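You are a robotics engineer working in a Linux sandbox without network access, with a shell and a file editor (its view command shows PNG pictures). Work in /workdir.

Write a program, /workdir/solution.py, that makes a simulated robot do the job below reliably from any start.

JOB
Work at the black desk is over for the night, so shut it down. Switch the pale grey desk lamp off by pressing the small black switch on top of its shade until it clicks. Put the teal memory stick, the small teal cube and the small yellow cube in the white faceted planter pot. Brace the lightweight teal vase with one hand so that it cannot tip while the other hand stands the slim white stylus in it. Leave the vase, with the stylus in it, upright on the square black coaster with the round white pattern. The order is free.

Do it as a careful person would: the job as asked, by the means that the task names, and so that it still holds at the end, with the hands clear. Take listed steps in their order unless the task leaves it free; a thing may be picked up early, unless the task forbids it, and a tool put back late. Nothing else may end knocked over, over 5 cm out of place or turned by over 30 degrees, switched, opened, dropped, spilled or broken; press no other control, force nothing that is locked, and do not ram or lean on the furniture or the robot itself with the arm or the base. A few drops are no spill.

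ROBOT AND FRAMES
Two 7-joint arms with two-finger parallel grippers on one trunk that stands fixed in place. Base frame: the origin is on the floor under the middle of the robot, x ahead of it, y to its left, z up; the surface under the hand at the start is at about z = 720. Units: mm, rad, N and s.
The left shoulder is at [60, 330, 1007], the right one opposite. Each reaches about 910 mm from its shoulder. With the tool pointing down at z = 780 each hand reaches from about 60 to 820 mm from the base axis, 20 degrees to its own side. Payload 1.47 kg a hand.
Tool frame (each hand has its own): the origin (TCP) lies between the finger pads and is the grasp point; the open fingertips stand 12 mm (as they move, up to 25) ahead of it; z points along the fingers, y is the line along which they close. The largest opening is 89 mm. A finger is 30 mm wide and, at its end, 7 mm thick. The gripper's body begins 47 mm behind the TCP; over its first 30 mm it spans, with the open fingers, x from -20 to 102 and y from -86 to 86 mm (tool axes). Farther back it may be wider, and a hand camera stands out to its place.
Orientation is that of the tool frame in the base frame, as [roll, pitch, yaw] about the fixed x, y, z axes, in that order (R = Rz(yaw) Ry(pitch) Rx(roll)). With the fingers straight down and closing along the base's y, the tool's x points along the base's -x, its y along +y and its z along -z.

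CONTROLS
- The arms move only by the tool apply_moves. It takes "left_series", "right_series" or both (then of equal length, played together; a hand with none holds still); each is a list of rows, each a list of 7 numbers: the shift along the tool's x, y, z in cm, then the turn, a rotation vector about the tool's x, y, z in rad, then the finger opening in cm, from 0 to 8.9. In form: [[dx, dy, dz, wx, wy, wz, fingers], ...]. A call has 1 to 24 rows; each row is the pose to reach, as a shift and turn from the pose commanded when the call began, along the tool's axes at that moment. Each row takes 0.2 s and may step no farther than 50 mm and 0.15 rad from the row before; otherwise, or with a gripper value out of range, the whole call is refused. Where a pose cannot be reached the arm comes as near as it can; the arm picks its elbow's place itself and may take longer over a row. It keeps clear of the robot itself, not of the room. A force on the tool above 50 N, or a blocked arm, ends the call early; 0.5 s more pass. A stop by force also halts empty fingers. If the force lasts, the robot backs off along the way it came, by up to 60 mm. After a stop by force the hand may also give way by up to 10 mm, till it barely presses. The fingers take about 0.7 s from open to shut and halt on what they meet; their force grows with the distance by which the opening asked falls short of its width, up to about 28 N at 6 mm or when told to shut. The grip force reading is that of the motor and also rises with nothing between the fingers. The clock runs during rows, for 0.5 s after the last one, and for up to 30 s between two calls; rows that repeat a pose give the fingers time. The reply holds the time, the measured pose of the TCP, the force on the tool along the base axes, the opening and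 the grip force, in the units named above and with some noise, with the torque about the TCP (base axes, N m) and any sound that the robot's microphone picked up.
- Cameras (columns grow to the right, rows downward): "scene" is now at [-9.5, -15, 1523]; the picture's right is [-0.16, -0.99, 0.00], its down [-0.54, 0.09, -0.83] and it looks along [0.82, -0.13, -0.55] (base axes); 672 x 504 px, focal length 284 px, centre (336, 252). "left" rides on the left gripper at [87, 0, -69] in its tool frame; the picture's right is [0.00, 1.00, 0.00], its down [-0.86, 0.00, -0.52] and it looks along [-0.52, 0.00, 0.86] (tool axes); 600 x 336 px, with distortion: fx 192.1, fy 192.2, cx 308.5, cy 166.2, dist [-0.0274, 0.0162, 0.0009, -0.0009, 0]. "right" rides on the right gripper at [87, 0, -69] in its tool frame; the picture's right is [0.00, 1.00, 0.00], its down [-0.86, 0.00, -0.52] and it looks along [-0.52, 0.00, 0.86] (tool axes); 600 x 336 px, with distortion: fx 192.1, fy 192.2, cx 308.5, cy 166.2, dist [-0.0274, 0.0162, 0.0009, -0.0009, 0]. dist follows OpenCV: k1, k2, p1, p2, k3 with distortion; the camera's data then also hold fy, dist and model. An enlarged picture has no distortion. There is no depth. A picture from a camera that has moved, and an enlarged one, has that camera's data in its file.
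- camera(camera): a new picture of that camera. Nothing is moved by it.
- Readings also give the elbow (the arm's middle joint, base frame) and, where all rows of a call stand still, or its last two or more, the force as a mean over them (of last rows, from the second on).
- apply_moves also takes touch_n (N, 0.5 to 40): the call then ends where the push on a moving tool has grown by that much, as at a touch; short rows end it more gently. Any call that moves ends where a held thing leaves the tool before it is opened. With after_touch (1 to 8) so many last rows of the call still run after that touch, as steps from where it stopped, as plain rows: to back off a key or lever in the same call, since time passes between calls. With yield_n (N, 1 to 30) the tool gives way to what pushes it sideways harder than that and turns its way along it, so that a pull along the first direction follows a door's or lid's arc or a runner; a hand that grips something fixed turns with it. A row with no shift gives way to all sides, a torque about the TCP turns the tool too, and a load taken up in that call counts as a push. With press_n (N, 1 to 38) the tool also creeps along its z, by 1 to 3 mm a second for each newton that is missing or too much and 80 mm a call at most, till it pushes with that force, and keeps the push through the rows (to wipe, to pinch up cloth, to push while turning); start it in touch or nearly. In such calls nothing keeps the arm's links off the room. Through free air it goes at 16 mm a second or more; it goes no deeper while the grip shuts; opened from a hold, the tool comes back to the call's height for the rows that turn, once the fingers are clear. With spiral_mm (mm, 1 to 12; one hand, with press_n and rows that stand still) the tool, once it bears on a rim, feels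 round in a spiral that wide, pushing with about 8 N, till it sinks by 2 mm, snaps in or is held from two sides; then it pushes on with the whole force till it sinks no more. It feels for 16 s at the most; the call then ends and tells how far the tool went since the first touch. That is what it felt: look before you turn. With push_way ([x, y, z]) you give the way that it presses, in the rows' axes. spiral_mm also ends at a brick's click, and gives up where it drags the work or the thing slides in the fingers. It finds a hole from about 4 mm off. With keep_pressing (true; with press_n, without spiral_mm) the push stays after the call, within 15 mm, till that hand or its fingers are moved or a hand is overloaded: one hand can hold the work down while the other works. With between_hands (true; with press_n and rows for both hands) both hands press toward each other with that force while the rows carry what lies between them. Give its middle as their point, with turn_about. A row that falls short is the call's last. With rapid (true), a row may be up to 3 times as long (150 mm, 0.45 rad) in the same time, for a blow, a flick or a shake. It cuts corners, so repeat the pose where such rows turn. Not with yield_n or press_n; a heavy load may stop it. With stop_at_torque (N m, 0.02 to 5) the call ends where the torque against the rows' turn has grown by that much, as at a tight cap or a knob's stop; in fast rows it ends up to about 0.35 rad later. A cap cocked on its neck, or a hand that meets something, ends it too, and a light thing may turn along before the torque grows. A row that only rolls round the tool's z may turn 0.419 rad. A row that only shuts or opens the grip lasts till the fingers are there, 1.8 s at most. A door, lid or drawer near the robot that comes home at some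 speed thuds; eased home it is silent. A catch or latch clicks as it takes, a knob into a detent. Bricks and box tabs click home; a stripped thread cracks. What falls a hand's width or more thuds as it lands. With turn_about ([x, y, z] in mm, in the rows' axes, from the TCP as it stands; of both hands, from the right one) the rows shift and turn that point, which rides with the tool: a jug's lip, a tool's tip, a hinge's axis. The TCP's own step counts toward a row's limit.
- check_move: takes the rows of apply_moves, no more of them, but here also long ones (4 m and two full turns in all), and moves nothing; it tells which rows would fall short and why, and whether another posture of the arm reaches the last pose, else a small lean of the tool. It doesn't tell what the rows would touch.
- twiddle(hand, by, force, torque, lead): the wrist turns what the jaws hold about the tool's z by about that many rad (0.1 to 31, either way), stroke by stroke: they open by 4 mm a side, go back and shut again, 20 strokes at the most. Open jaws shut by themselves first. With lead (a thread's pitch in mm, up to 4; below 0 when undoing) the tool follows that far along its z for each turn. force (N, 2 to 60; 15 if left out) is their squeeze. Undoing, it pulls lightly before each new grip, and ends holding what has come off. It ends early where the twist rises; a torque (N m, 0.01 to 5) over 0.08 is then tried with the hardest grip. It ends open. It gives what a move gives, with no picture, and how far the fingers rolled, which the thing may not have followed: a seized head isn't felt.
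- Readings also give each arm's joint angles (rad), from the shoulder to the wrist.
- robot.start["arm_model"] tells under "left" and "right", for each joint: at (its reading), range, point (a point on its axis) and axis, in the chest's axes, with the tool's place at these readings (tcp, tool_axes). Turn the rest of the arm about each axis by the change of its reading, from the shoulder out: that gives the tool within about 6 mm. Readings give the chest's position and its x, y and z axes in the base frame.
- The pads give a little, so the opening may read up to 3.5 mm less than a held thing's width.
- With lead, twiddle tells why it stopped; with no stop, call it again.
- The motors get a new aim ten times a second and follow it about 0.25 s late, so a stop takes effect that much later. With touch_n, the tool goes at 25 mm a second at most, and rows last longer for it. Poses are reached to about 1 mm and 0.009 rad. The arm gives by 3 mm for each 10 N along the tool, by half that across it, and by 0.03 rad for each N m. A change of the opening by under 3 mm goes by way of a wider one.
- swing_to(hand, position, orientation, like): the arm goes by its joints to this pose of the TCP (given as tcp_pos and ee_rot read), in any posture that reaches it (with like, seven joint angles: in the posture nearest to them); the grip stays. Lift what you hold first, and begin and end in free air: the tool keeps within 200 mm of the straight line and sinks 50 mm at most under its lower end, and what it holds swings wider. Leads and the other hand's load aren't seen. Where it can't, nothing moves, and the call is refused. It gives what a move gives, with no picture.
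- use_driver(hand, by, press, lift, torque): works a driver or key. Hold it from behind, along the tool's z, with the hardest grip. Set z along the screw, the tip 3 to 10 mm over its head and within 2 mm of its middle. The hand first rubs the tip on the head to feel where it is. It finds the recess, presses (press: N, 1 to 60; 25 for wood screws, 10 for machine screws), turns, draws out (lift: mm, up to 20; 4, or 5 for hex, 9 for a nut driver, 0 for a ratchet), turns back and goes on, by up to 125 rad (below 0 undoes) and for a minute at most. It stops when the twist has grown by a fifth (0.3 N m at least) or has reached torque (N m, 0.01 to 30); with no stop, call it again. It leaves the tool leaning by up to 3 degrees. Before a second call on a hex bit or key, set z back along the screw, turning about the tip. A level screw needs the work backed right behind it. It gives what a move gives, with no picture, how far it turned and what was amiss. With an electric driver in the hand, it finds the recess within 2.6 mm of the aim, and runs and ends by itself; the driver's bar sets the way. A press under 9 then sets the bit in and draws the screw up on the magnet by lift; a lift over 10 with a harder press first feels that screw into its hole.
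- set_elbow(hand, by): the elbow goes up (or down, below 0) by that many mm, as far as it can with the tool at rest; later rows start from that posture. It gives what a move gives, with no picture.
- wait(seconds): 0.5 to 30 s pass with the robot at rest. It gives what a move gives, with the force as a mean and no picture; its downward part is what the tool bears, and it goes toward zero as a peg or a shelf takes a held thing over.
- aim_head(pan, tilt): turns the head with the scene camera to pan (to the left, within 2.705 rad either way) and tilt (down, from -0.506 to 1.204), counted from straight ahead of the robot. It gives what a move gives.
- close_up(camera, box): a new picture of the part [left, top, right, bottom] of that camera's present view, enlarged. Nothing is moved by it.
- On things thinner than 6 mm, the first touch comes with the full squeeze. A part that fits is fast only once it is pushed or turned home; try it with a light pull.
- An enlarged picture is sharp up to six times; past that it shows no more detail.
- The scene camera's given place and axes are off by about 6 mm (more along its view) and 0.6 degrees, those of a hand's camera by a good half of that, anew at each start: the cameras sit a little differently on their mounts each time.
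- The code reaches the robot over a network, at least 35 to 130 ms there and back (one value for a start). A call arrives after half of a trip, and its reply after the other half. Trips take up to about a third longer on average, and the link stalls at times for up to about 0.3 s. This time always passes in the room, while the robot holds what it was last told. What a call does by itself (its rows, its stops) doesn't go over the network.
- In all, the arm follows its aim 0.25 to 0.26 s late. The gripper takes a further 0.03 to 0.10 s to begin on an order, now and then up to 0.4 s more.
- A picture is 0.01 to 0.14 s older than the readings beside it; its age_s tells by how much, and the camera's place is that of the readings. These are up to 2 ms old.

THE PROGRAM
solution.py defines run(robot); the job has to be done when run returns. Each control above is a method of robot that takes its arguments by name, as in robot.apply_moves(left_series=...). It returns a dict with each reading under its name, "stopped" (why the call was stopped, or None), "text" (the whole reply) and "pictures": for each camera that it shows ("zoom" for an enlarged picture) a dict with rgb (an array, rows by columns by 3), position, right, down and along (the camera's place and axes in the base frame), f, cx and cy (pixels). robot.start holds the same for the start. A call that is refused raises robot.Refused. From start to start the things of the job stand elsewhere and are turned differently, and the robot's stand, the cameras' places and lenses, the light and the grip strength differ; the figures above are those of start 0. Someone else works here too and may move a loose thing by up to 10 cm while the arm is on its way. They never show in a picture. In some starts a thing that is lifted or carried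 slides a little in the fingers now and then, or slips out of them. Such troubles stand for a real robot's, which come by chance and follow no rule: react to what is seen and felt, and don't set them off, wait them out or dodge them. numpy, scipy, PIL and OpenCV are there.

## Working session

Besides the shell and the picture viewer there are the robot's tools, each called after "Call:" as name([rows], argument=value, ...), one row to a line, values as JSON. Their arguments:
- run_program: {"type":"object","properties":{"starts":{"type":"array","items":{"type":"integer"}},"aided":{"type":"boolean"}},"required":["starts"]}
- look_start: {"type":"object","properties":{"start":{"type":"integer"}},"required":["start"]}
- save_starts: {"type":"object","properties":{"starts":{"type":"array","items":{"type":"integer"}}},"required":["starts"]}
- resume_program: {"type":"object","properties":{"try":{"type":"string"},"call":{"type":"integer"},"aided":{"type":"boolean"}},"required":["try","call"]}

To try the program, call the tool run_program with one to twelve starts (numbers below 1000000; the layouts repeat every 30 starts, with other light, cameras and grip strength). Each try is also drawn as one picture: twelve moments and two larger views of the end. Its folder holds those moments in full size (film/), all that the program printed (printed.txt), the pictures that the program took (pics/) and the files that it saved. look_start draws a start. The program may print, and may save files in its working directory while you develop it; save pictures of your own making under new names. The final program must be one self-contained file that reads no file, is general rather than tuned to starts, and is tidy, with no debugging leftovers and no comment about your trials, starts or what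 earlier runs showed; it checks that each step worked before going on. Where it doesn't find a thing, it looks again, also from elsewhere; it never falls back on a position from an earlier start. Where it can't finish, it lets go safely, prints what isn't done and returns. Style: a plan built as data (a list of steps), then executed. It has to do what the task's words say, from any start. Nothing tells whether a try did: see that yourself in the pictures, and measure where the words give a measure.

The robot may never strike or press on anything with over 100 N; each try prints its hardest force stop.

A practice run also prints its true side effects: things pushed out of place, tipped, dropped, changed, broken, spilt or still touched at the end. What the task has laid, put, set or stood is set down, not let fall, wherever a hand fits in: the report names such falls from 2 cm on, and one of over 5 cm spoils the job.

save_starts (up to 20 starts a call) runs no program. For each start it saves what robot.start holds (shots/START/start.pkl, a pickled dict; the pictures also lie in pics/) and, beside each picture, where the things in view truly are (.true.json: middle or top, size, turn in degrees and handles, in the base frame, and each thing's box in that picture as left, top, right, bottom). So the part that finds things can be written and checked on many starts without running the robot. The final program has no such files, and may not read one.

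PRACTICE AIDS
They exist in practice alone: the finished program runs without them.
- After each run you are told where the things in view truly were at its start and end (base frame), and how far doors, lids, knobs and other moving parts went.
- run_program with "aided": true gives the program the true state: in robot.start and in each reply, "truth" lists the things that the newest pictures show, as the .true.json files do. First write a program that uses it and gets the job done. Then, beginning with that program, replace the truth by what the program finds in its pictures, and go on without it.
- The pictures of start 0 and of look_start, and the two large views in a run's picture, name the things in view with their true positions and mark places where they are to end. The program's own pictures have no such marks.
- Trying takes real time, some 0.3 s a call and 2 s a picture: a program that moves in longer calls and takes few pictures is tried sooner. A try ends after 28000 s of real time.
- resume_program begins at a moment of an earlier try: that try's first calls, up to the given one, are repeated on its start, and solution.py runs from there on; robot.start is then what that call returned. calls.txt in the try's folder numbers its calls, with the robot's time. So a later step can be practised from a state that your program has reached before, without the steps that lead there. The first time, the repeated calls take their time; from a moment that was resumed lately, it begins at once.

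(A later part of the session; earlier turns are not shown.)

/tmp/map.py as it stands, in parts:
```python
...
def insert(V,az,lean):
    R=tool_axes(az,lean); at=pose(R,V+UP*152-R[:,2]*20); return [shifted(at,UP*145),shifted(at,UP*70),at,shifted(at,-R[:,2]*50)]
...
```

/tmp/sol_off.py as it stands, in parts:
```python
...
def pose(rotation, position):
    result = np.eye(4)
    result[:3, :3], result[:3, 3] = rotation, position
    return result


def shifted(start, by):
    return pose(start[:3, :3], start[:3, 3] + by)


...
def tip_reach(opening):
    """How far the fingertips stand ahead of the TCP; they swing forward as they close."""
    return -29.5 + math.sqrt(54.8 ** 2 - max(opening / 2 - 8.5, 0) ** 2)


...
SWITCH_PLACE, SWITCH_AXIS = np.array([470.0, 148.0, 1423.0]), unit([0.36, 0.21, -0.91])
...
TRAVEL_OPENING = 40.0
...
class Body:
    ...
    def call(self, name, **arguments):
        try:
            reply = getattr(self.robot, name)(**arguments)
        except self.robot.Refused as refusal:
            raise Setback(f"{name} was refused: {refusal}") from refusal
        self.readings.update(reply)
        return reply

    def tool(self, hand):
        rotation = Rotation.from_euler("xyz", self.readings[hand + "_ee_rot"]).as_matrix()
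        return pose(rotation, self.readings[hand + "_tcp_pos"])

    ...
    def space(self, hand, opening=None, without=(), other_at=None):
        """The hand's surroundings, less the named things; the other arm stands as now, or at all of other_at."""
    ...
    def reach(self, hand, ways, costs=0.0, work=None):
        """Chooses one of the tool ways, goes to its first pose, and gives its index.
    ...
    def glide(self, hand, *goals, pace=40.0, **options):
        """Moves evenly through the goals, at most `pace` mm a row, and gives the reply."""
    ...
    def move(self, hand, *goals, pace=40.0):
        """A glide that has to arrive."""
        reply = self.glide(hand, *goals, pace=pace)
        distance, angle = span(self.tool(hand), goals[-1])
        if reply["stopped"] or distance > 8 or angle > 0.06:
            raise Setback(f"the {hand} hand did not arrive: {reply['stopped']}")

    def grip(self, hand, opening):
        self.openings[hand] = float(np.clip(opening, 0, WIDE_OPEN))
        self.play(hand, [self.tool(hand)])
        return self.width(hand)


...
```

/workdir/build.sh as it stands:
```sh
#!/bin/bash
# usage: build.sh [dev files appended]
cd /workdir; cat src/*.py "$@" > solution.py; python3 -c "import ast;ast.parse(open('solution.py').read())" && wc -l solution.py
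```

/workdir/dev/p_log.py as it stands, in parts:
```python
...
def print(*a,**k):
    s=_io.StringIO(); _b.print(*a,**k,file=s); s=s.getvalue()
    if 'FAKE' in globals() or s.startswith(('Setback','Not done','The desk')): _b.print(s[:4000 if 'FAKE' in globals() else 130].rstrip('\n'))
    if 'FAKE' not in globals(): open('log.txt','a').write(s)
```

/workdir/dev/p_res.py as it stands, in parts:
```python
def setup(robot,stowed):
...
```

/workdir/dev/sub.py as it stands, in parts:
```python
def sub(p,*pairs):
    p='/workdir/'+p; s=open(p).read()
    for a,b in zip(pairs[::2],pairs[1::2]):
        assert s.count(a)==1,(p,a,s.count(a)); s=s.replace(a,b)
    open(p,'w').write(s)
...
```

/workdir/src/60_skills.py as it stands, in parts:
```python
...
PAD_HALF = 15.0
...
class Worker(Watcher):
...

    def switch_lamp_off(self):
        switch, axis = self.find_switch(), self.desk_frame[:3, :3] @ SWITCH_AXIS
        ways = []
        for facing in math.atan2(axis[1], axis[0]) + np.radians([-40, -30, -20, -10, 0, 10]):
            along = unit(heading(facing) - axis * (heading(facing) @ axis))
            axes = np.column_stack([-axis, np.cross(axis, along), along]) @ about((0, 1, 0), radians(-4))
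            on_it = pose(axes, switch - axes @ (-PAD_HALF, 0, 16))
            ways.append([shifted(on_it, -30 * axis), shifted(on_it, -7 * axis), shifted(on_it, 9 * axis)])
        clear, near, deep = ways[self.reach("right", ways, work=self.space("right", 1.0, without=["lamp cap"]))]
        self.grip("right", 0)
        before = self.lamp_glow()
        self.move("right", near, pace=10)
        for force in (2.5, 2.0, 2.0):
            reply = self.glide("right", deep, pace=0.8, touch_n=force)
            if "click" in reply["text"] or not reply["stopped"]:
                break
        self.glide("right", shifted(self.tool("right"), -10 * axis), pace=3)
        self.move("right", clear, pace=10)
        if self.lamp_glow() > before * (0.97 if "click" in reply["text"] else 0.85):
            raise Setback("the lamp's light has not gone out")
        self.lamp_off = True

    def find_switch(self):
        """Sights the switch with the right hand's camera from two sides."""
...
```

View /tmp/a.png

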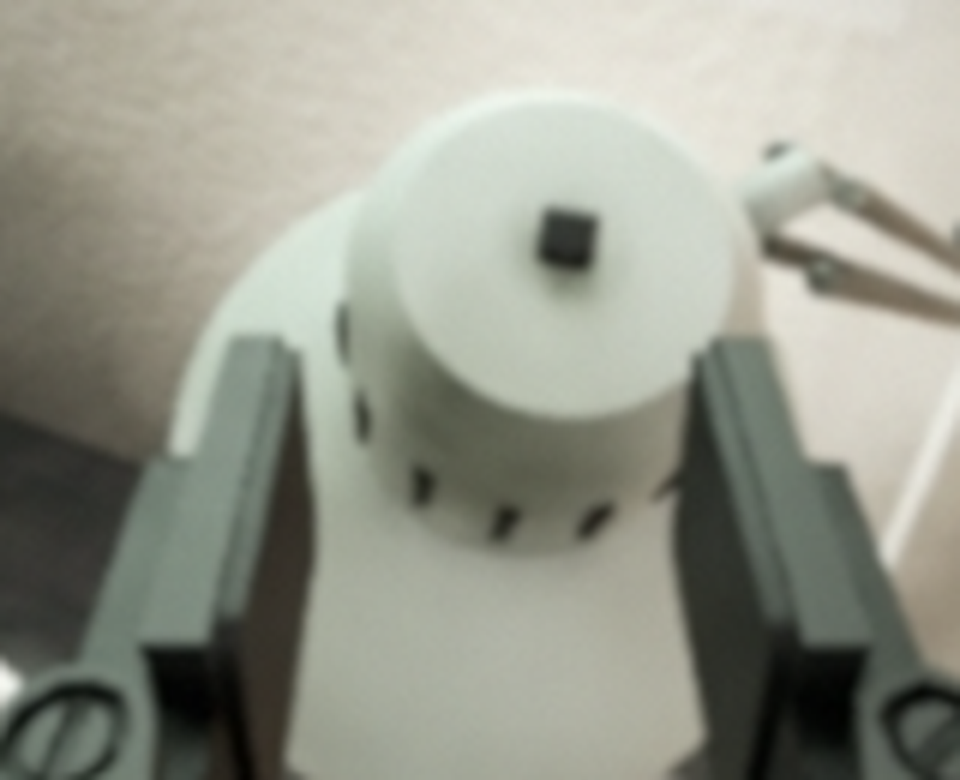

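```bash
cd /workdir && cat > dev/p7.py <<'EOF'

def run(robot):
    w=setup(robot,[])
    w.openings['right']=0.0
    axis=w.desk_frame[:3,:3]@SWITCH_AXIS
    axes=w.tool('right')[:3,:3]
    def switch():
        r=w.call('camera',camera='scene')
        s=[t for t in r['truth'] if t['name']=='desk lamp switch']
        h=[t for t in r['truth'] if t['name']=='desk lamp head']
        return np.array(s[0]['handles'][0]) if s else None, h and h[0]['centre']
    w.call('aim_head',pan=-0.2,tilt=0.2)
    s0,h=switch(); _b.print(s0,h)
    if s0 is None: s0=np.array([750.,-147.,1423.])
    for opening in (40,0):
        w.grip('right',opening)
        for k in range(7):
            s,h=switch()
            if s is None: s=s0
            on=pose(axes,s-axes@(-PAD_HALF,(opening/2+3.5)*bool(opening)+(k%3-1),tip_reach(opening)-8.5))
            w.move('right',shifted(on,-7*axis),pace=10)
            r=w.glide('right',shifted(on,6*axis),pace=0.8,touch_n=2.5)
            r2=w.glide('right',shifted(w.tool('right'),-10*axis),pace=3)
            _b.print(opening,k,s,h,r['right_tcp_pos'],r['right_ft_force'],'click' in r['text'],(r2['stopped'] or '')[:80])
        _b.print(switch())
EOF
./build.sh dev/p_log.py dev/p_res.py dev/p7.py
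```

```text
2070 solution.py
```

Call:
resume_program(try="019_start169", call=15, aided=true)

```text
start 169: the program ran to its end; ended at 110 s after 63 calls; force stops 0; side effects: none; picture: runs/022_start169/film.png
truly, at the start (base frame, mm): memory stick middle [390.0, 66.0, 724.0], turned 43.0 degrees; printed planter middle [465.0, -21.0, 752.0], turned 79.0 degrees; test cube middle [335.0, 86.0, 731.0], turned -75.0 degrees; test cube middle [542.0, -24.0, 731.0], turned 104.0 degrees; printed vase middle [516.0, -174.0, 780.0], turned -16.0 degrees; stylus middle [374.0, -63.0, 724.0], turned -75.0 degrees; coaster middle [643.0, -65.0, 722.0], turned -93.0 degrees; nozzle box middle [398.0, -475.0, 1074.0], turned -86.0 degrees; masking tape roll middle [525.0, -515.0, 1080.0], turned -90.0 degrees; laptop middle [653.0, 256.0, 949.0], turned -102.0 degrees
truly, at the end (base frame, mm): memory stick middle [390.0, 66.0, 724.0], turned 43.0 degrees; printed planter middle [465.0, -21.0, 752.0], turned 79.0 degrees; test cube middle [335.0, 86.0, 731.0], turned -75.0 degrees; test cube middle [542.0, -24.0, 731.0], turned 104.0 degrees; printed vase middle [516.0, -174.0, 780.0], turned -16.0 degrees; stylus middle [373.0, -64.0, 724.0], turned -75.0 degrees; coaster middle [643.0, -65.0, 722.0], turned -93.0 degrees; desk lamp head middle [800.0, -122.0, 1302.0], turned to 29.9 degrees (shut -25.0, open 30.0); desk lamp arm middle [965.0, -232.0, 1249.0], turned to -24.7 degrees (shut -40.0, open 10.0); filament printer print head middle [759.0, -495.0, 1331.0], slid to 0.2 (shut 0.0, open 200.0); laptop middle [653.0, 256.0, 949.0], turned -102.0 degrees
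truly, parts that move: desk lamp head turns from -25 (shut) to 30 (open) degrees: 28 at the start, 28 to 29.9 on the way, 29.9 at the end; desk lamp arm turns from -40 (shut) to 10 (open) degrees: -25 at the start, -25 to -24.2 on the way, -24.7 at the end; filament printer print head slides from 0 (shut) to 200 (open) mm: 0.2 at the start, 0.2 to 0.2 on the way, 0.2 at the end
None [798.0, -119.0, 1303.0]
40 0 [ 750. -147. 1423.] [798.0, -119.0, 1303.0] [727.6, -130.6, 1434.7] [-0.6, -0.4, 1.9] True 
40 1 [ 750. -147. 1423.] [798.0, -123.0, 1302.0] [727.4, -128.3, 1434.5] [-0.2, 0.4, 1.6] True 
40 2 [ 750. -147. 1423.] [798.0, -122.0, 1302.0] [725.6, -128.5, 1434.1] [-0.6, -0.8, 1.1] True 
40 3 [ 750. -147. 1423.] [798.0, -122.0, 1302.0] [726.2, -130.9, 1433.6] [-1.2, 0.3, 2.1] True 
40 4 [ 750. -147. 1423.] [798.0, -122.0, 1302.0] [728.9, -128.5, 1435.0] [-1.7, -0.6, 1.3] True 
40 5 [ 750. -147. 1423.] [799.0, -122.0, 1302.0] [726.1, -128.8, 1434.2] [-0.6, 0.2, 1.3] True 
40 6 [ 750. -147. 1423.] [799.0, -122.0, 1302.0] [727.3, -131.1, 1433.6] [-0.8, -0.4, 2.0] True 
(None, [799.0, -122.0, 1302.0])
0 0 [ 750. -147. 1423.] [799.0, -122.0, 1302.0] [731.9, -154.4, 1430.5] [0.2, -0.2, 1.5] True 
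0 1 [ 750. -147. 1423.] [799.0, -124.0, 1302.0] [730.2, -151.5, 1430.8] [-0.3, -0.8, 1.5] True 
0 2 [ 750. -147. 1423.] [799.0, -124.0, 1302.0] [730.0, -149.4, 1430.6] [-0.5, -0.7, 1.7] True 
0 3 [ 750. -147. 1423.] [799.0, -124.0, 1302.0] [730.9, -153.0, 1430.3] [-1.1, -0.3, 1.9] True 
0 4 [ 750. -147. 1423.] [799.0, -124.0, 1302.0] [730.0, -151.3, 1430.8] [-0.1, -0.2, 1.0] True 
0 5 [ 750. -147. 1423.] [799.0, -124.0, 1302.0] [730.5, -151.3, 1430.0] [-0.8, -0.1, 1.5] True 
0 6 [ 750. -147. 1423.] [799.0, -123.0, 1302.0] [730.1, -152.7, 1429.2] [-0.3, -0.5, 2.4] True 
(None, [800.0, -122.0, 1302.0])
```

```bash
cd /workdir && cat dev/sub.py && python3 - <<'EOF'
import sys; sys.path.insert(0,'dev')
from sub import *
sub('src/60_skills.py','''    def switch_lamp_off(self):
        switch, axis = self.find_switch(), self.desk_frame[:3, :3] @ SWITCH_AXIS
        ways = []
        for facing in math.atan2(axis[1], axis[0]) + np.radians([-40, -30, -20, -10, 0, 10]):
''','''    def switch_lamp_off(self):
        """Presses the switch with the edge of one finger, while the other stands out beyond the lamp's cap."""
        switch, axis = self.find_switch(), self.desk_frame[:3, :3] @ SWITCH_AXIS
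        ways = []
        for facing, side in itertools.product(math.atan2(axis[1], axis[0]) + np.radians(range(-40, 20, 10)), (1, -1)):
''','''            on_it = pose(axes, switch - axes @ (-PAD_HALF, 0, 16))
''','''            on_it = pose(axes, switch - axes @ (-PAD_HALF, side * (TRAVEL_OPENING / 2 + 3.5), 16))
''','''        clear, near, deep = ways[self.reach("right", ways, work=self.space("right", 1.0, without=["lamp cap"]))]
        self.grip("right", 0)
''','''        self.grip("right", TRAVEL_OPENING)
        clear, near, deep = ways[self.reach("right", ways, work=self.space("right", without=["lamp cap"]))]
''')
EOF
cat > dev/p7.py <<'EOF'

def run(robot):
    w=setup(robot,[])
    w.openings['right']=0.0
    axis=w.desk_frame[:3,:3]@SWITCH_AXIS
    near=w.tool('right')
    w.grip('right',40)
    near=shifted(near,-23.5*near[:3,1]); w.move('right',near,pace=10)
    r=w.glide('right',shifted(near,16*axis),pace=0.8,touch_n=2.5)
    r2=w.glide('right',shifted(w.tool('right'),-10*axis),pace=3)
    _b.print(r['right_tcp_pos'],r['right_ft_force'],'click' in r['text'],(r2['stopped'] or '')[:80])
EOF
./build.sh dev/p_log.py dev/p_res.py dev/p7.py
```

```text
def sub(p,*pairs):
    p='/workdir/'+p; s=open(p).read()
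    for a,b in zip(pairs[::2],pairs[1::2]):
        assert s.count(a)==1,(p,a,s.count(a)); s=s.replace(a,b)
    open(p,'w').write(s)
def between(p,a,b,new):
    p='/workdir/'+p; s=open(p).read(); assert s.count(a)==1,(a,s.count(a)); i=s.index(a); j=s.index(b,i+1) if b else len(s)
    open(p,'w').write(s[:i]+new+s[j:])
2057 solution.py
```

Call:
resume_program(try="019_start169", call=15)

```text
start 169: the program ran to its end; ended at 30 s after 5 calls; force stops 0; side effects: none; picture: runs/023_start169/film.png
truly, at the start (base frame, mm): memory stick middle [390.0, 66.0, 724.0], turned 43.0 degrees; printed planter middle [465.0, -21.0, 752.0], turned 79.0 degrees; test cube middle [335.0, 86.0, 731.0], turned -75.0 degrees; test cube middle [542.0, -24.0, 731.0], turned 104.0 degrees; printed vase middle [516.0, -174.0, 780.0], turned -16.0 degrees; stylus middle [374.0, -63.0, 724.0], turned -75.0 degrees; coaster middle [643.0, -65.0, 722.0], turned -93.0 degrees; nozzle box middle [398.0, -475.0, 1074.0], turned -86.0 degrees; masking tape roll middle [525.0, -515.0, 1080.0], turned -90.0 degrees; laptop middle [653.0, 256.0, 949.0], turned -102.0 degrees
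truly, at the end (base frame, mm): desk lamp switch middle [752.0, -146.0, 1421.0], slid to -0.0 (shut 0.0, open 2.0); memory stick middle [390.0, 66.0, 724.0], turned 43.0 degrees; printed planter middle [465.0, -21.0, 752.0], turned 79.0 degrees; test cube middle [335.0, 86.0, 731.0], turned -75.0 degrees; test cube middle [542.0, -24.0, 731.0], turned 104.0 degrees; printed vase middle [516.0, -174.0, 780.0], turned -16.0 degrees; stylus middle [373.0, -64.0, 724.0], turned -75.0 degrees; coaster middle [643.0, -65.0, 722.0], turned -93.0 degrees; desk lamp head middle [798.0, -119.0, 1303.0], turned to 28.0 degrees (shut -25.0, open 30.0); desk lamp arm middle [966.0, -232.0, 1249.0], turned to -25.1 degrees (shut -40.0, open 10.0); filament printer print head middle [759.0, -495.0, 1331.0], slid to 0.2 (shut 0.0, open 200.0); laptop middle [653.0, 256.0, 949.0], turned -102.0 degrees
truly, parts that move: desk lamp head turns from -25 (shut) to 30 (open) degrees: 28 at the start, 28 to 28 on the way, 28 at the end; desk lamp arm turns from -40 (shut) to 10 (open) degrees: -25 at the start, -25.1 to -25 on the way, -25.1 at the end; filament printer print head slides from 0 (shut) to 200 (open) mm: 0.2 at the start, 0.2 to 0.2 on the way, 0.2 at the end; desk lamp switch slides from 0 (shut) to 2 (open) mm: -0 at the start, -0 to -0 on the way, -0 at the end
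[727.4, -129.5, 1434.2] [-0.2, -0.2, 2.2] True
```

Call:
resume_program(try="019_start169", call=15)

```text
start 169: the program ran to its end; ended at 30 s after 5 calls; force stops 0; side effects: none; picture: runs/024_start169/film.png
truly, at the start (base frame, mm): memory stick middle [390.0, 66.0, 724.0], turned 43.0 degrees; printed planter middle [465.0, -21.0, 752.0], turned 79.0 degrees; test cube middle [335.0, 86.0, 731.0], turned -75.0 degrees; test cube middle [542.0, -24.0, 731.0], turned 104.0 degrees; printed vase middle [516.0, -174.0, 780.0], turned -16.0 degrees; stylus middle [374.0, -63.0, 724.0], turned -75.0 degrees; coaster middle [643.0, -65.0, 722.0], turned -93.0 degrees; nozzle box middle [398.0, -475.0, 1074.0], turned -86.0 degrees; masking tape roll middle [525.0, -515.0, 1080.0], turned -90.0 degrees; laptop middle [653.0, 256.0, 949.0], turned -102.0 degrees
truly, at the end (base frame, mm): desk lamp switch middle [751.0, -148.0, 1421.0], slid to -0.0 (shut 0.0, open 2.0); memory stick middle [390.0, 66.0, 724.0], turned 43.0 degrees; printed planter middle [465.0, -21.0, 752.0], turned 79.0 degrees; test cube middle [335.0, 86.0, 731.0], turned -75.0 degrees; test cube middle [542.0, -24.0, 731.0], turned 104.0 degrees; printed vase middle [516.0, -174.0, 780.0], turned -16.0 degrees; stylus middle [373.0, -64.0, 724.0], turned -75.0 degrees; coaster middle [643.0, -65.0, 722.0], turned -93.0 degrees; desk lamp head middle [797.0, -120.0, 1303.0], turned to 28.1 degrees (shut -25.0, open 30.0); desk lamp arm middle [965.0, -232.0, 1249.0], turned to -24.8 degrees (shut -40.0, open 10.0); filament printer print head middle [759.0, -495.0, 1331.0], slid to 0.2 (shut 0.0, open 200.0); laptop middle [653.0, 256.0, 949.0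], turned -102.0 degrees
truly, parts that move: desk lamp head turns from -25 (shut) to 30 (open) degrees: 28 at the start, 28 to 28.1 on the way, 28.1 at the end; desk lamp arm turns from -40 (shut) to 10 (open) degrees: -25 at the start, -25 to -24.8 on the way, -24.8 at the end; filament printer print head slides from 0 (shut) to 200 (open) mm: 0.2 at the start, 0.2 to 0.2 on the way, 0.2 at the end; desk lamp switch slides from 0 (shut) to 2 (open) mm: -0 at the start, -0 to -0 on the way, -0 at the end
[727.7, -129.5, 1435.4] [-0.2, -0.3, 1.5] True
```

Call:
resume_program(try="019_start169", call=15)

```text
start 169: the program ran to its end; ended at 30 s after 5 calls; force stops 0; side effects: none; picture: runs/025_start169/film.png
truly, at the start (base frame, mm): memory stick middle [390.0, 66.0, 724.0], turned 43.0 degrees; printed planter middle [465.0, -21.0, 752.0], turned 79.0 degrees; test cube middle [335.0, 86.0, 731.0], turned -75.0 degrees; test cube middle [542.0, -24.0, 731.0], turned 104.0 degrees; printed vase middle [516.0, -174.0, 780.0], turned -16.0 degrees; stylus middle [374.0, -63.0, 724.0], turned -75.0 degrees; coaster middle [643.0, -65.0, 722.0], turned -93.0 degrees; nozzle box middle [398.0, -475.0, 1074.0], turned -86.0 degrees; masking tape roll middle [525.0, -515.0, 1080.0], turned -90.0 degrees; laptop middle [653.0, 256.0, 949.0], turned -102.0 degrees
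truly, at the end (base frame, mm): desk lamp switch middle [751.0, -147.0, 1421.0], slid to -0.0 (shut 0.0, open 2.0); memory stick middle [390.0, 66.0, 724.0], turned 43.0 degrees; printed planter middle [465.0, -21.0, 752.0], turned 79.0 degrees; test cube middle [335.0, 86.0, 731.0], turned -75.0 degrees; test cube middle [542.0, -24.0, 731.0], turned 104.0 degrees; printed vase middle [516.0, -174.0, 780.0], turned -16.0 degrees; stylus middle [373.0, -64.0, 724.0], turned -75.0 degrees; coaster middle [643.0, -65.0, 722.0], turned -93.0 degrees; desk lamp head middle [798.0, -119.0, 1303.0], turned to 28.0 degrees (shut -25.0, open 30.0); desk lamp arm middle [966.0, -232.0, 1249.0], turned to -25.0 degrees (shut -40.0, open 10.0); filament printer print head middle [759.0, -495.0, 1331.0], slid to 0.2 (shut 0.0, open 200.0); laptop middle [653.0, 256.0, 949.0], turned -102.0 degrees
truly, parts that move: desk lamp head turns from -25 (shut) to 30 (open) degrees: 28 at the start, 28 to 28 on the way, 28 at the end; desk lamp arm turns from -40 (shut) to 10 (open) degrees: -25 at the start, -25 to -25 on the way, -25 at the end; filament printer print head slides from 0 (shut) to 200 (open) mm: 0.2 at the start, 0.2 to 0.2 on the way, 0.2 at the end; desk lamp switch slides from 0 (shut) to 2 (open) mm: -0 at the start, -0 to -0 on the way, -0 at the end
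[727.7, -129.5, 1435.4] [-0.2, -0.3, 1.5] True
```

```bash
cd /workdir && sed -n 274,560p src/60_skills.py
```

```text
    def pinch_space(self, pinch, without=()):
        flat = [name for name in self.things if name not in ("planter", "vase")]
        return self.space("right", pinch.width + 14, without=[*flat, *without])

    def sink_fingers(self, tool, pinch):
        """Feels down to the pose of a pinch and eases off at a touch; gives how much too high the touch came."""
        if not self.feel_to("right", tool if pinch.above else shifted(tool, -2 * UP)):
            return 0.0
        touch = self.tool("right")
        self.glide("right", shifted(touch, 1.2 * UP))
        return touch[2, 3] - tool[2, 3]

    def pick(self, name, pinch, shun_lead):
        """Pinches a small thing with the right hand and lifts it. Fingers that land on something low go narrower."""
        def clears_lead(way):
            pinches_lead = self.lead_gap(way[2], pinch.width, pinch.width + 6) < -0.5
            return not (shun_lead and pinches_lead or self.under_lead(self.things[name], 0, way[-1] @ np.linalg.inv(way[2])))

        self.openings["right"] = min(pinch.width + 18, TRAVEL_OPENING)
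        _, above, tool, *way_out = self.approach("right", name, lambda thing: self.pinch_ways(thing, pinch, shun_lead),
                                                 lambda: self.pinch_space(pinch), still_good=clears_lead)
        self.openings["right"], _ = self.finger_room(name, pinch.width, tool)
        self.move("right", above, backed(tool, 16), pace=15)
        too_high = self.sink_fingers(tool, pinch)
        if 2.5 < too_high < 7:
            self.grip("right", pinch.width + 5)
            too_high = self.sink_fingers(tool, pinch)
        if too_high > 11 - pinch.above / 2:
            raise Setback(f"the fingers came down on something beside the {name}")
        self.take("right", name, min(pinch.width / 2, 5), pinch.width + min(0.3 * pinch.width, 8))
        solid = KINDS[name].solids[0].moved(self.held["right"].frame)
        reach = solid.rotation[:, 0] * (solid.half[0] - solid.half[1])
        self.loads["right"] = beads(solid.half[1] + 1, solid.middle - reach, solid.middle + reach)
        del self.things[name]
        self.move("right", shifted(tool, 6 * UP), *way_out, pace=10)
        self.check_hold("right")

    def fetch(self, name):
        """Picks a small thing up properly, first bringing it into the open if there is no room for that."""
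        for shun_lead, pinch in itertools.product((True, False), (PINCHES[name], *MAKESHIFT_PINCHES.get(name, ()))):
            try:
                self.pick(name, pinch, shun_lead)
            except NoRoom:
                continue
            if pinch is not PINCHES[name]:
                self.put_aside()
                self.pick(name, PINCHES[name], True)
            return
        raise NoRoom(f"the right hand has no room to take the {name}")

    def free_spots(self, radius, without=()):
        """Even places on the desk, near the robot, with so much room round them."""
        spots = carry(self.desk_frame, [(x, y, DESK_Z) for x in range(55, 270, 35) for y in range(75, 400, 35)])
        return spots[(gap_to(self.obstacles(without), spots) > radius) & (self.gap_to_bumps(spots) > 36)]

    def gap_to_bumps(self, points):
        return np.minimum(gap_to(self.in_room(UNEVEN), points), self.gap_to_lead(points))

    def gap_to_edge(self, points):
        return carry(np.linalg.inv(self.desk_frame), points)[..., :2].min(-1)

    def gap_to_lead(self, points):
        return spatial.KDTree(self.lead).query(points)[0] - LEAD_RADIUS

    def put_aside(self):
        """Lays the small thing that the right hand holds on a free part of the desk."""
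        name, frame, _ = self.held["right"]
        if name == "stylus" and abs((self.tool("right") @ frame)[2, 0]) > 0.85:
            self.glide("right", at_level(self.tool("right"), DESK_Z + VASE_HEIGHT + 175), pace=15)
        obstacles, places, costs = self.obstacles(), [], []
        for spot, yaw in itertools.product(self.free_spots(20), FACINGS[::2]):
            place = Thing(name, spot, yaw)
            room = min(gap_to(obstacles, place.spine()).min() - 4, self.gap_to_bumps(place.spine()).min() + 6)
            if room > 11 and self.gap_to_edge(place.spine()).min() > 34:
                places.append(place)
                costs.append(max(110 - room, 0) / 25 + max(32 - room, 0) / 4)
        if not places:
            raise NoRoom(f"there is no free place for the {name}")
        order = np.argsort(costs)[:120]
        tools = [places[k].frame @ np.linalg.inv(frame) for k in order]
        ways = [[shifted(tool, 45 * UP), shifted(tool, 4 * UP), backed(tool, 60)] for tool in tools]
        k = self.reach("right", ways, np.array(costs)[order], self.space("right", self.width("right") + 14))
        self.move("right", shifted(tools[k], 25 * UP), pace=15)
        self.feel_to("right", shifted(tools[k], -3 * UP))
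        self.things[name] = places[order[k]]
        self.let_go("right", 12)
        self.move("right", backed(self.tool("right"), 60), pace=15)

    def planter_ways(self, planter):
        """The held thing's ways into the planter: from a look at it, over the mouth, down as far as fingers go."""
        hold, ways, costs = self.held["right"], [], []
        middle = carry(hold.frame, KINDS[hold.name].solids[0].middle)
        held_lean = math.asin(hold.frame[0, 2])
        for facing, lean in itertools.product(np.radians(range(0, 360, 10)), np.radians([0, -7, 7, -14, 14, -22, 22, -30, 30])):
            axes, depth = tool_axes(facing, lean), 45 - 30 * abs(lean)
            inside = pose(axes, planter.foot + UP * (PLANTER_HEIGHT - 6) - axes @ (middle[0], 0, tip_reach(20)))
            over = backed(inside, 28 + 25 * abs(lean))
            ways.append([shifted(over, 14 * UP - 30 * heading(facing)), over, backed(inside, 6 - depth)])
            costs.append(6 * abs(lean) + 2 * abs(lean - held_lean) + 20 * max(abs(lean) - 0.4, 0))
        return ways, costs

    def stow(self, name):
        """Puts a small thing in the planter; one that has left the hand there already is only looked at."""
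        self.need("planter", "vase")
        if name in self.offered and self.search(name):
            mouth = self.things["planter"].foot + UP * PLANTER_HEIGHT
            self.reach("right", [[grasp(mouth, facing, lean, 75)] for facing in FACINGS for lean in (0, 0.3)])
        else:
            self.need(name)
            self.fetch(name)
            self.lower_into_planter(name)
        if not self.seen_in_planter(name):
            raise Setback(f"the {name} is not to be seen in the planter")
        self.stowed.add(name)

    def lower_into_planter(self, name):
        space = lambda: self.space("right", self.width("right") + 8, without=["planter"])
        for offset in (0, 6, -6):
            view, over, deep = self.approach("right", "planter", self.planter_ways, space)
            shift = offset * over[:3, 0]
            self.move("right", shifted(over, shift), pace=15)
            self.feel_to("right", shifted(deep, shift), pace=2.8)
            top = carry(self.tool("right") @ self.held["right"].frame, 2 * KINDS[name].solids[0].middle)
            if top[2] < DESK_Z + PLANTER_HEIGHT + 2:
                break
            self.move("right", over, pace=10)
        else:
            raise Setback(f"the {name} does not go into the planter")
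        self.let_go("right", 7)
        self.offered.add(name)
        self.move("right", shifted(over, shift), backed(over, 8), view, pace=12)

    # ---- the vase

    def vase_paths(self, start, goal):
        """The best few paths for the vase's foot, low over the desk and round whatever is there, with their costs."""
        bends = carry(self.desk_frame, [(x, y, DESK_Z) for x in range(45, 400, 35) for y in range(45, 440, 35)])
        bends = np.vstack([(start + goal) / 2, bends])
        legs = np.stack([np.linalg.norm(bends - end, axis=1) for end in (start, goal)]) + 1e-6
        shares, first = np.linspace(0, 1, 17)[:, None, None], (legs[0] / legs.sum(0))[:, None]
        tracks = np.swapaxes(start + (bends - start) * np.minimum(shares / first, 1)
                             + (goal - bends) * np.maximum((shares - first) / (1 - first), 0), 0, 1)
        heights = np.repeat([CARRY_HEIGHT, 35, 80], len(tracks))
        paths = np.tile(tracks, (3, 1, 1)) + heights[:, None, None] * UP
        balls = paths[:, 1:-1, None] + VASE_BALLS[:, :3]
        gaps = np.minimum(gap_to(self.obstacles(without=["vase"]), balls), self.gap_to_lead(balls) + 4) - VASE_BALLS[:, 3]
        gaps = gaps.min(2)
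        costs = (tightness(np.maximum(gaps + 10, 0)).mean(1) + np.maximum(-gaps.min(1), 0) / 2 + heights / 18
                 + np.tile(legs.sum(0), 3) / 200)
        chosen = []
        for k in np.argsort(costs)[:60]:
            if all(np.abs(paths[k] - paths[other]).max() > 30 for other in chosen):
                chosen.append(k)
        return [(costs[k], paths[k, ::2]) for k in chosen[:3]]

    def vase_space(self):
        return self.space("right", WIDE_OPEN, without=["vase"])

    def carry_ways(self, vase, goal):
        """Whole ways to take the vase, carry it upright to the goal and leave it there."""
        grips, ends = list(itertools.product(FACINGS, np.radians((54, 66, 80)))), []
        for foot in (vase.foot, goal):
            ways = [way_to_vase(grasp(foot + UP * CARRY_GRIP, facing, lean, 3)) for facing, lean in grips]
            ends.append(best_of_each(self.vase_space().rank(self.joints("right"), ways)))
        pairs = [(a.cost + b.cost + 0.6 * abs(turn), grips[a.index], turn) for a, b in itertools.product(*ends)
                 for turn in [wrapped(grips[b.index][0] - grips[a.index][0])] if grips[a.index][1] == grips[b.index][1]]
        pairs = sorted(pairs, key=lambda pair: pair[0])[:40]
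        ways, costs = [], []
        for (cost, path), (_, (facing, lean), turn) in itertools.product(self.vase_paths(vase.foot, goal), pairs):
            facings = facing + turn * np.r_[0, np.linspace(0, 1, len(path)), 1]
            tools = [grasp(foot + UP * CARRY_GRIP, f, lean, 3) for foot, f in zip([vase.foot, *path, goal], facings)]
            ways.append([*way_to_vase(tools[0]), *tools[1:-1], *way_to_vase(tools[-1])[::-1]])
            costs.append(cost + 0.3 * abs(turn) + 1.0 * (lean < radians(60)))
        if not ways:
            raise NoRoom("the right arm has no room to carry the vase")
        return ways, costs

    def carry_vase(self, goal, onto=None):
        """Carries the vase with the right hand to the goal, which is looked at on the way if it is a thing."""
        _, high, tool, *path, down, _, _ = self.approach(
            "right", "vase", lambda vase: self.carry_ways(vase, goal), self.vase_space, WIDE_OPEN)
        self.move("right", backed(high, 45), high, pace=14)
        self.move("right", tool, pace=6)
        self.take("right", "vase", 72, 87)
        foot = self.held["right"].frame[:3, 3]
        self.bear_vase(path[:1], pace=8)
        if onto:
            far = max(sum(apart(carry(step, foot), goal) > 105 for step in path), 1)
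            self.bear_vase(path[1:far])
            self.things["vase"] = Thing("vase", carry(self.tool("right"), foot))
            if not self.glance("right", onto):
                self.take_in(self.look_closely(goal + hoops([(0, 180)])), [onto], goal, STRAY)
            path, seen = path[far - 1:], self.things[onto].foot
            if apart(seen, goal) > 20:
                raise Setback(f"the {onto} is not where it was")
            goal = at_height(seen, goal[2])
        miss = at_height(goal - carry(down, foot), 0)
        self.bear_vase([shifted(step, miss * (k + 1) / len(path)) for k, step in enumerate(path)])
        self.set_vase_down(shifted(down, miss))

    def bear_vase(self, steps, pace=22.0):
        """Moves with the vase in hand, and makes sure on the way that it has not sunk in the fingers."""
        for k in range(0, len(steps), 3):
            self.move("right", *steps[k:k + 3], pace=pace)
            if self.width("right") < 76:
                raise Setback("the vase slides in the fingers")

    def set_vase_down(self, tool):
        """Lowers the vase at this tool pose till it stands, lets go and draws back."""
        self.feel_to("right", shifted(tool, -6 * UP), pace=2.0)
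        foot = (self.tool("right") @ self.held["right"].frame)[:3, 3]
        self.things["vase"] = Thing("vase", at_height(foot, DESK_Z))
        self.let_go("right", WIDE_OPEN)
        clear, high, _ = way_to_vase(self.tool("right"))
        self.glide("right", high, clear, pace=10)

    def put_vase_aside(self):
        """Sets the vase down on the nearest free piece of desk that the hand can go straight to."""
        tool = self.tool("right")
        foot = at_height((tool @ self.held["right"].frame)[:3, 3], DESK_Z)
        spots = foot + np.array([r * heading(a) for r in (0, 15, 30, 50, 75, 100) for a in FACINGS[::2]])
        room = np.minimum(gap_to(self.obstacles(without=["vase"]), spots), self.gap_to_edge(spots))
        room = np.minimum(room, self.gap_to_lead(spots) + 5)
        ways = np.array([[tool, shifted(tool, (spot - foot) / 2), shifted(tool, spot - foot)] for spot in spots])
        gap, _, _ = self.vase_space().rate(np.tile(self.joints("right"), (len(ways), 1)), ways)
        k = np.argmin(np.linalg.norm(spots - foot, axis=1) + 5 * np.maximum(45 - room, 0) + 10 * np.maximum(4 - gap, 0))
        self.glide("right", ways[k, -1], pace=15)
        self.set_vase_down(at_level(ways[k, -1], DESK_Z + CARRY_GRIP))

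    def put_vase_on_coaster(self):
        self.need("vase", "coaster")
        self.carry_vase(at_height(self.things["coaster"].foot, DESK_Z + COASTER_HEIGHT), onto="coaster")
        self.take_stock()
        self.need("vase", "coaster")
        if not self.vase_on_coaster():
            raise Setback("the vase does not stand on the middle of the coaster")

    def vase_on_coaster(self):
        return {"vase", "coaster"} <= set(self.things) and apart(self.things["vase"].foot, self.things["coaster"].foot) < 18

    # ---- the stylus

    def brace_ways(self, foot):
        tools = [grasp(foot + UP * BRACE_GRIP, facing, lean, 3)
                 for facing in np.radians(np.arange(-120, 20, 20)) for lean in np.radians([78, 88])]
        return [[backed(tool, 75), tool] for tool in tools]

    def standing_ways(self, foot, lean, tip):
        """Ways to lower a stylus, whose tip is at `tip` in the tool frame, from over the vase to its floor."""
        ways = []
        for facing in FACINGS:
            axes = tool_axes(facing, lean)
            down = pose(axes, foot + 3 * UP - axes @ tip)
            ways.append([shifted(down, UP * (VASE_HEIGHT + 25)), shifted(down, UP * 70), backed(down, 35), down])
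        return ways

    def standing_space(self, left_at=None):
        space = self.space("right", 30.0, without=["vase", "stylus"], other_at=left_at)
        space.load = None
        return space

    def teams(self, feet, costs, lean, tip):
        """Ways for the left hand to brace the vase at one of the places while the right lowers the stylus.

        Gives them best first, one for each way of the right hand; the left camera sees how the stylus hangs."""
        ways = {"left": np.array([self.brace_ways(foot) for foot in feet]),
                "right": np.array([self.standing_ways(foot, lean, tip) for foot in feet])}
        spaces = {"left": self.space("left", WIDE_OPEN, ["vase", "stylus"], [self.arms["right"].home]),
                  "right": self.standing_space([self.arms["left"].home])}
        options = [best_of_each(spaces[hand].rank(self.joints(hand), np.concatenate(ways[hand])), self.joints(hand))
                   for hand in ("left", "right")]
        pairs, teams = [], {}
        for left, right in itertools.product(*options):
            (place, i), (right_place, j) = divmod(left.index, ways["left"].shape[1]), divmod(right.index, len(FACINGS))
            way = ways["right"][right_place, j]
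            if place == right_place and abs(way[0, :3, 1] @ ways["left"][place, i, 0, :3, 2]) > 0.55:
                pairs.append((Team(costs[place] + left.cost + right.cost, feet[place], left, way), right))
        for team, right in sorted(pairs, key=lambda pair: pair[0].cost)[:200]:
            gap = ball_gaps(*self.arms["left"].balls(team.left.postures[[0, 1, 1, 1]], WIDE_OPEN),
                            *self.arms["right"].balls(right.postures, 30.0)).min()
            squeeze = team.left.cost + right.cost + tightness(gap)
            team = team._replace(cost=team.cost + tightness(gap) + max(squeeze - 5, 0))
            if gap > LEAST_GAP and (right.index not in teams or team.cost < teams[right.index].cost):
                teams[right.index] = team
        if not teams:
            raise NoRoom("the hands have no room to work together at the vase")
        return sorted(teams.values(), key=cost_of)
```

```bash
cd /workdir && sed -n 560,800p src/60_skills.py; cat src/70_plan.py
```

```text
        return sorted(teams.values(), key=cost_of)

    def hindrance(self, feet):
        """How much harder it is to take the stylus while the vase stands at each of the places."""
        for pinch in (PINCHES["stylus"], *MAKESHIFT_PINCHES["stylus"]):
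            ways, costs = self.pinch_ways(self.things["stylus"], pinch)
            picks = best_of_each(self.pinch_space(pinch, ["vase"]).rank(self.joints("right"), ways, costs))[:20]
            if picks:
                postures = np.concatenate([pick.postures for pick in picks])
                middles, radii = self.arms["right"].balls(postures, TRAVEL_OPENING)
                gaps = np.array([(gap_to(Thing("vase", foot).solids(), middles) - radii).reshape(len(picks), -1).min(1)
                                 for foot in feet])
                return np.minimum(([pick.cost - picks[0].cost for pick in picks] + tightness(gaps - 8)).min(1), 8)
        return 0.0

    def bring_vase_to_hand(self):
        """Moves the vase, unless both hands can work well where it stands and it leaves room to take the stylus."""
        here, pinch = self.things["vase"].foot, PINCHES["stylus"]
        feet = np.vstack([here, self.free_spots(62, without=["vase"])])
        distances = np.linalg.norm(feet - here, axis=1)
        beyond_lead = (feet - self.lead[0]) @ self.desk_frame[:3, 1] > 0
        hazard = 7.0 * beyond_lead + np.maximum(70 - np.minimum(self.gap_to_lead(feet), self.gap_to_edge(feet)), 0) / 20
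        costs = (1.5 + distances / 400 + hazard) * (distances > 0) + 0.6 * self.hindrance(feet)
        costs += [8 * sum(apart(foot, tried) < 40 for tried in self.cramped_places) for foot in feet]
        lean = radians(pinch.leans[0])
        tip = tool_axes(0, lean).T @ (-STYLUS_HALF - pinch.asides[0], 0, 0) + (0, 0, tip_reach(pinch.width))
        teams = self.teams(feet, costs, math.pi / 2 + lean, tip)
        for foot in list(dict.fromkeys(tuple(team.foot) for team in teams))[:4]:
            if apart(foot, here) == 0:
                return
            with contextlib.suppress(NoRoom):
                return self.carry_vase(np.array(foot))
        raise NoRoom("the vase cannot be brought to where both hands reach it")

    def meet_at_vase(self, lean, tip):
        """Brings the stylus over the vase in a posture that leaves the left hand room, and braces the vase with that."""
        with contextlib.suppress(NoRoom):
            for team in self.teams([self.things["vase"].foot], [0.0], lean, tip)[:4]:
                with contextlib.suppress(NoRoom):
                    self.reach("right", [team.way], work=self.standing_space(team.left.postures))
                    return self.brace_vase(team.way)
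        self.cramped_places.append(self.things["vase"].foot)
        raise NoRoom("the hands cannot both get to the vase")

    def brace_vase(self, way):
        """Takes hold of the vase with the left hand, clear of the right arm on its way down."""
        postures = self.standing_space().rate(self.joints("right")[None], np.array([way]))[2][0]

        def plan(vase):
            ways = self.brace_ways(vase.foot)
            return ways, [20 * max(0.55 - abs(way[0, :3, 1] @ start[:3, 2]), 0) for start, _ in ways]

        _, brace = self.approach("left", "vase", plan, lambda: self.space("left", WIDE_OPEN, ["vase"], postures), WIDE_OPEN)
        self.move("left", backed(brace, 50), brace, pace=14)
        self.take("left", "vase", 50, 82)

    def stand_stylus(self):
        """Stands the stylus in the vase with the right hand while the left braces the vase."""
        self.need("stylus", "vase")
        self.bring_vase_to_hand()
        self.fetch("stylus")
        frame = self.held["right"].frame
        down = frame[:3, 0] * -np.sign(frame[0, 0])
        tip, lean = carry(frame, STYLUS_RADIUS * UP) + STYLUS_HALF * down, math.acos(down[2])
        self.meet_at_vase(lean, tip)
        if apart(self.things["vase"].foot, carry(self.tool("right"), tip)) > 22:
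            ways = self.standing_ways(self.things["vase"].foot, lean, tip)
            costs = [20 * max(0.55 - abs(way[0][:3, 1] @ self.tool("left")[:3, 2]), 0) for way in ways]
            self.reach("right", ways, costs, self.standing_space())
        self.lower_stylus(tip, down)
        self.let_go("right", 20)
        self.offered.add("stylus")
        self.glide("right", backed(self.tool("right"), 35), pace=12)
        self.let_go("left", WIDE_OPEN)
        self.glide("left", backed(self.tool("left"), 75), pace=15)
        if not self.seen_in_vase(self.look("left")):
            raise Setback("the stylus is not to be seen in the vase")
        self.stowed.add("stylus")
        self.park_left()

    def lower_stylus(self, tip, down):
        """Aims the stylus at the vase's mouth by the left camera, and lowers it to the vase's floor."""
        offsets = itertools.cycle((0, 6, -6))
        for _ in range(6):
            self.check_hold("right")
            mouth, tip, down = self.sight_stylus(tip, down)
            tool = self.tool("right")
            over = shifted(tool, mouth + 14 * UP - carry(tool, tip))
            if apart(carry(tool, tip), mouth) > 12:
                self.move("right", shifted(over, 12 * UP), pace=8)
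                continue
            over = shifted(over, next(offsets) * at_height(self.tool("left")[:3, 2], 0))
            self.move("right", over, pace=8)
            if not self.feel_to("right", shifted(over, -34 * UP), pace=3.0):
                break
            self.move("right", shifted(over, 12 * UP), pace=8)
        else:
            raise Setback("the stylus does not find the vase's mouth")
        floor = shifted(over, -UP * (VASE_HEIGHT + 14))
        if not self.feel_to("right", shifted(floor, 14 * UP), pace=5.0):
            self.feel_to("right", shifted(floor, -5 * UP), pace=1.5)


# ---------------------------------------------------------------- the plan

# Each step: its words, the skill and what it is given, and how to tell that the step is done.
Step = namedtuple("Step", "words skill arguments done")
LOOK_OVER = Step("take the hands clear and look the desk over", "take_stock", (), lambda worker: worker.at_rest)
PLAN = [
    Step("switch the lamp off", "switch_lamp_off", (), lambda worker: worker.lamp_off),
    Step("find the things on the desk", "get_bearings", (), lambda worker: worker.head_aligned),
    Step("put the teal cube in the planter", "stow", ("teal cube",), lambda worker: "teal cube" in worker.stowed),
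    LOOK_OVER,
    Step("put the yellow cube in the planter", "stow", ("yellow cube",), lambda worker: "yellow cube" in worker.stowed),
    LOOK_OVER,
    Step("put the memory stick in the planter", "stow", ("memory stick",), lambda worker: "memory stick" in worker.stowed),
    LOOK_OVER,
    Step("stand the stylus in the braced vase", "stand_stylus", (), lambda worker: "stylus" in worker.stowed),
    LOOK_OVER,
    Step("leave the vase on the coaster", "put_vase_on_coaster", (), Worker.vase_on_coaster),
    LOOK_OVER,
]
ROUNDS, GOES_AT_A_STEP = 3, 3


def attempt(action, *arguments):
    """Runs the action, and gives the setback that it met, if any."""
    try:
        action(*arguments)
    except Setback as setback:
        print(f"Setback: {setback}.")
        return setback
    return None


def carry_out(worker, step):
    """Has a few goes at a step. Where room is short, the hand may push the hanging lead a little farther aside."""
    worker.lead_give = LEAD_GIVE
    for _ in range(GOES_AT_A_STEP):
        if step.done(worker):
            return
        setback = attempt(getattr(worker, step.skill), *step.arguments)
        if isinstance(setback, NoRoom):
            worker.lead_give += LEAD_GIVE
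        for _ in range(GOES_AT_A_STEP):
            setback = setback and attempt(worker.recover)


def run(robot):
    worker = Worker(robot)
    if not attempt(worker.get_ready):
        for _ in range(ROUNDS):
            for step in PLAN:
                carry_out(worker, step)
    left_over = [step.words for step in dict.fromkeys(PLAN) if not step.done(worker)]
    print("Not done: " + "; ".join(left_over) + "." if left_over else "The desk is shut down.")
```

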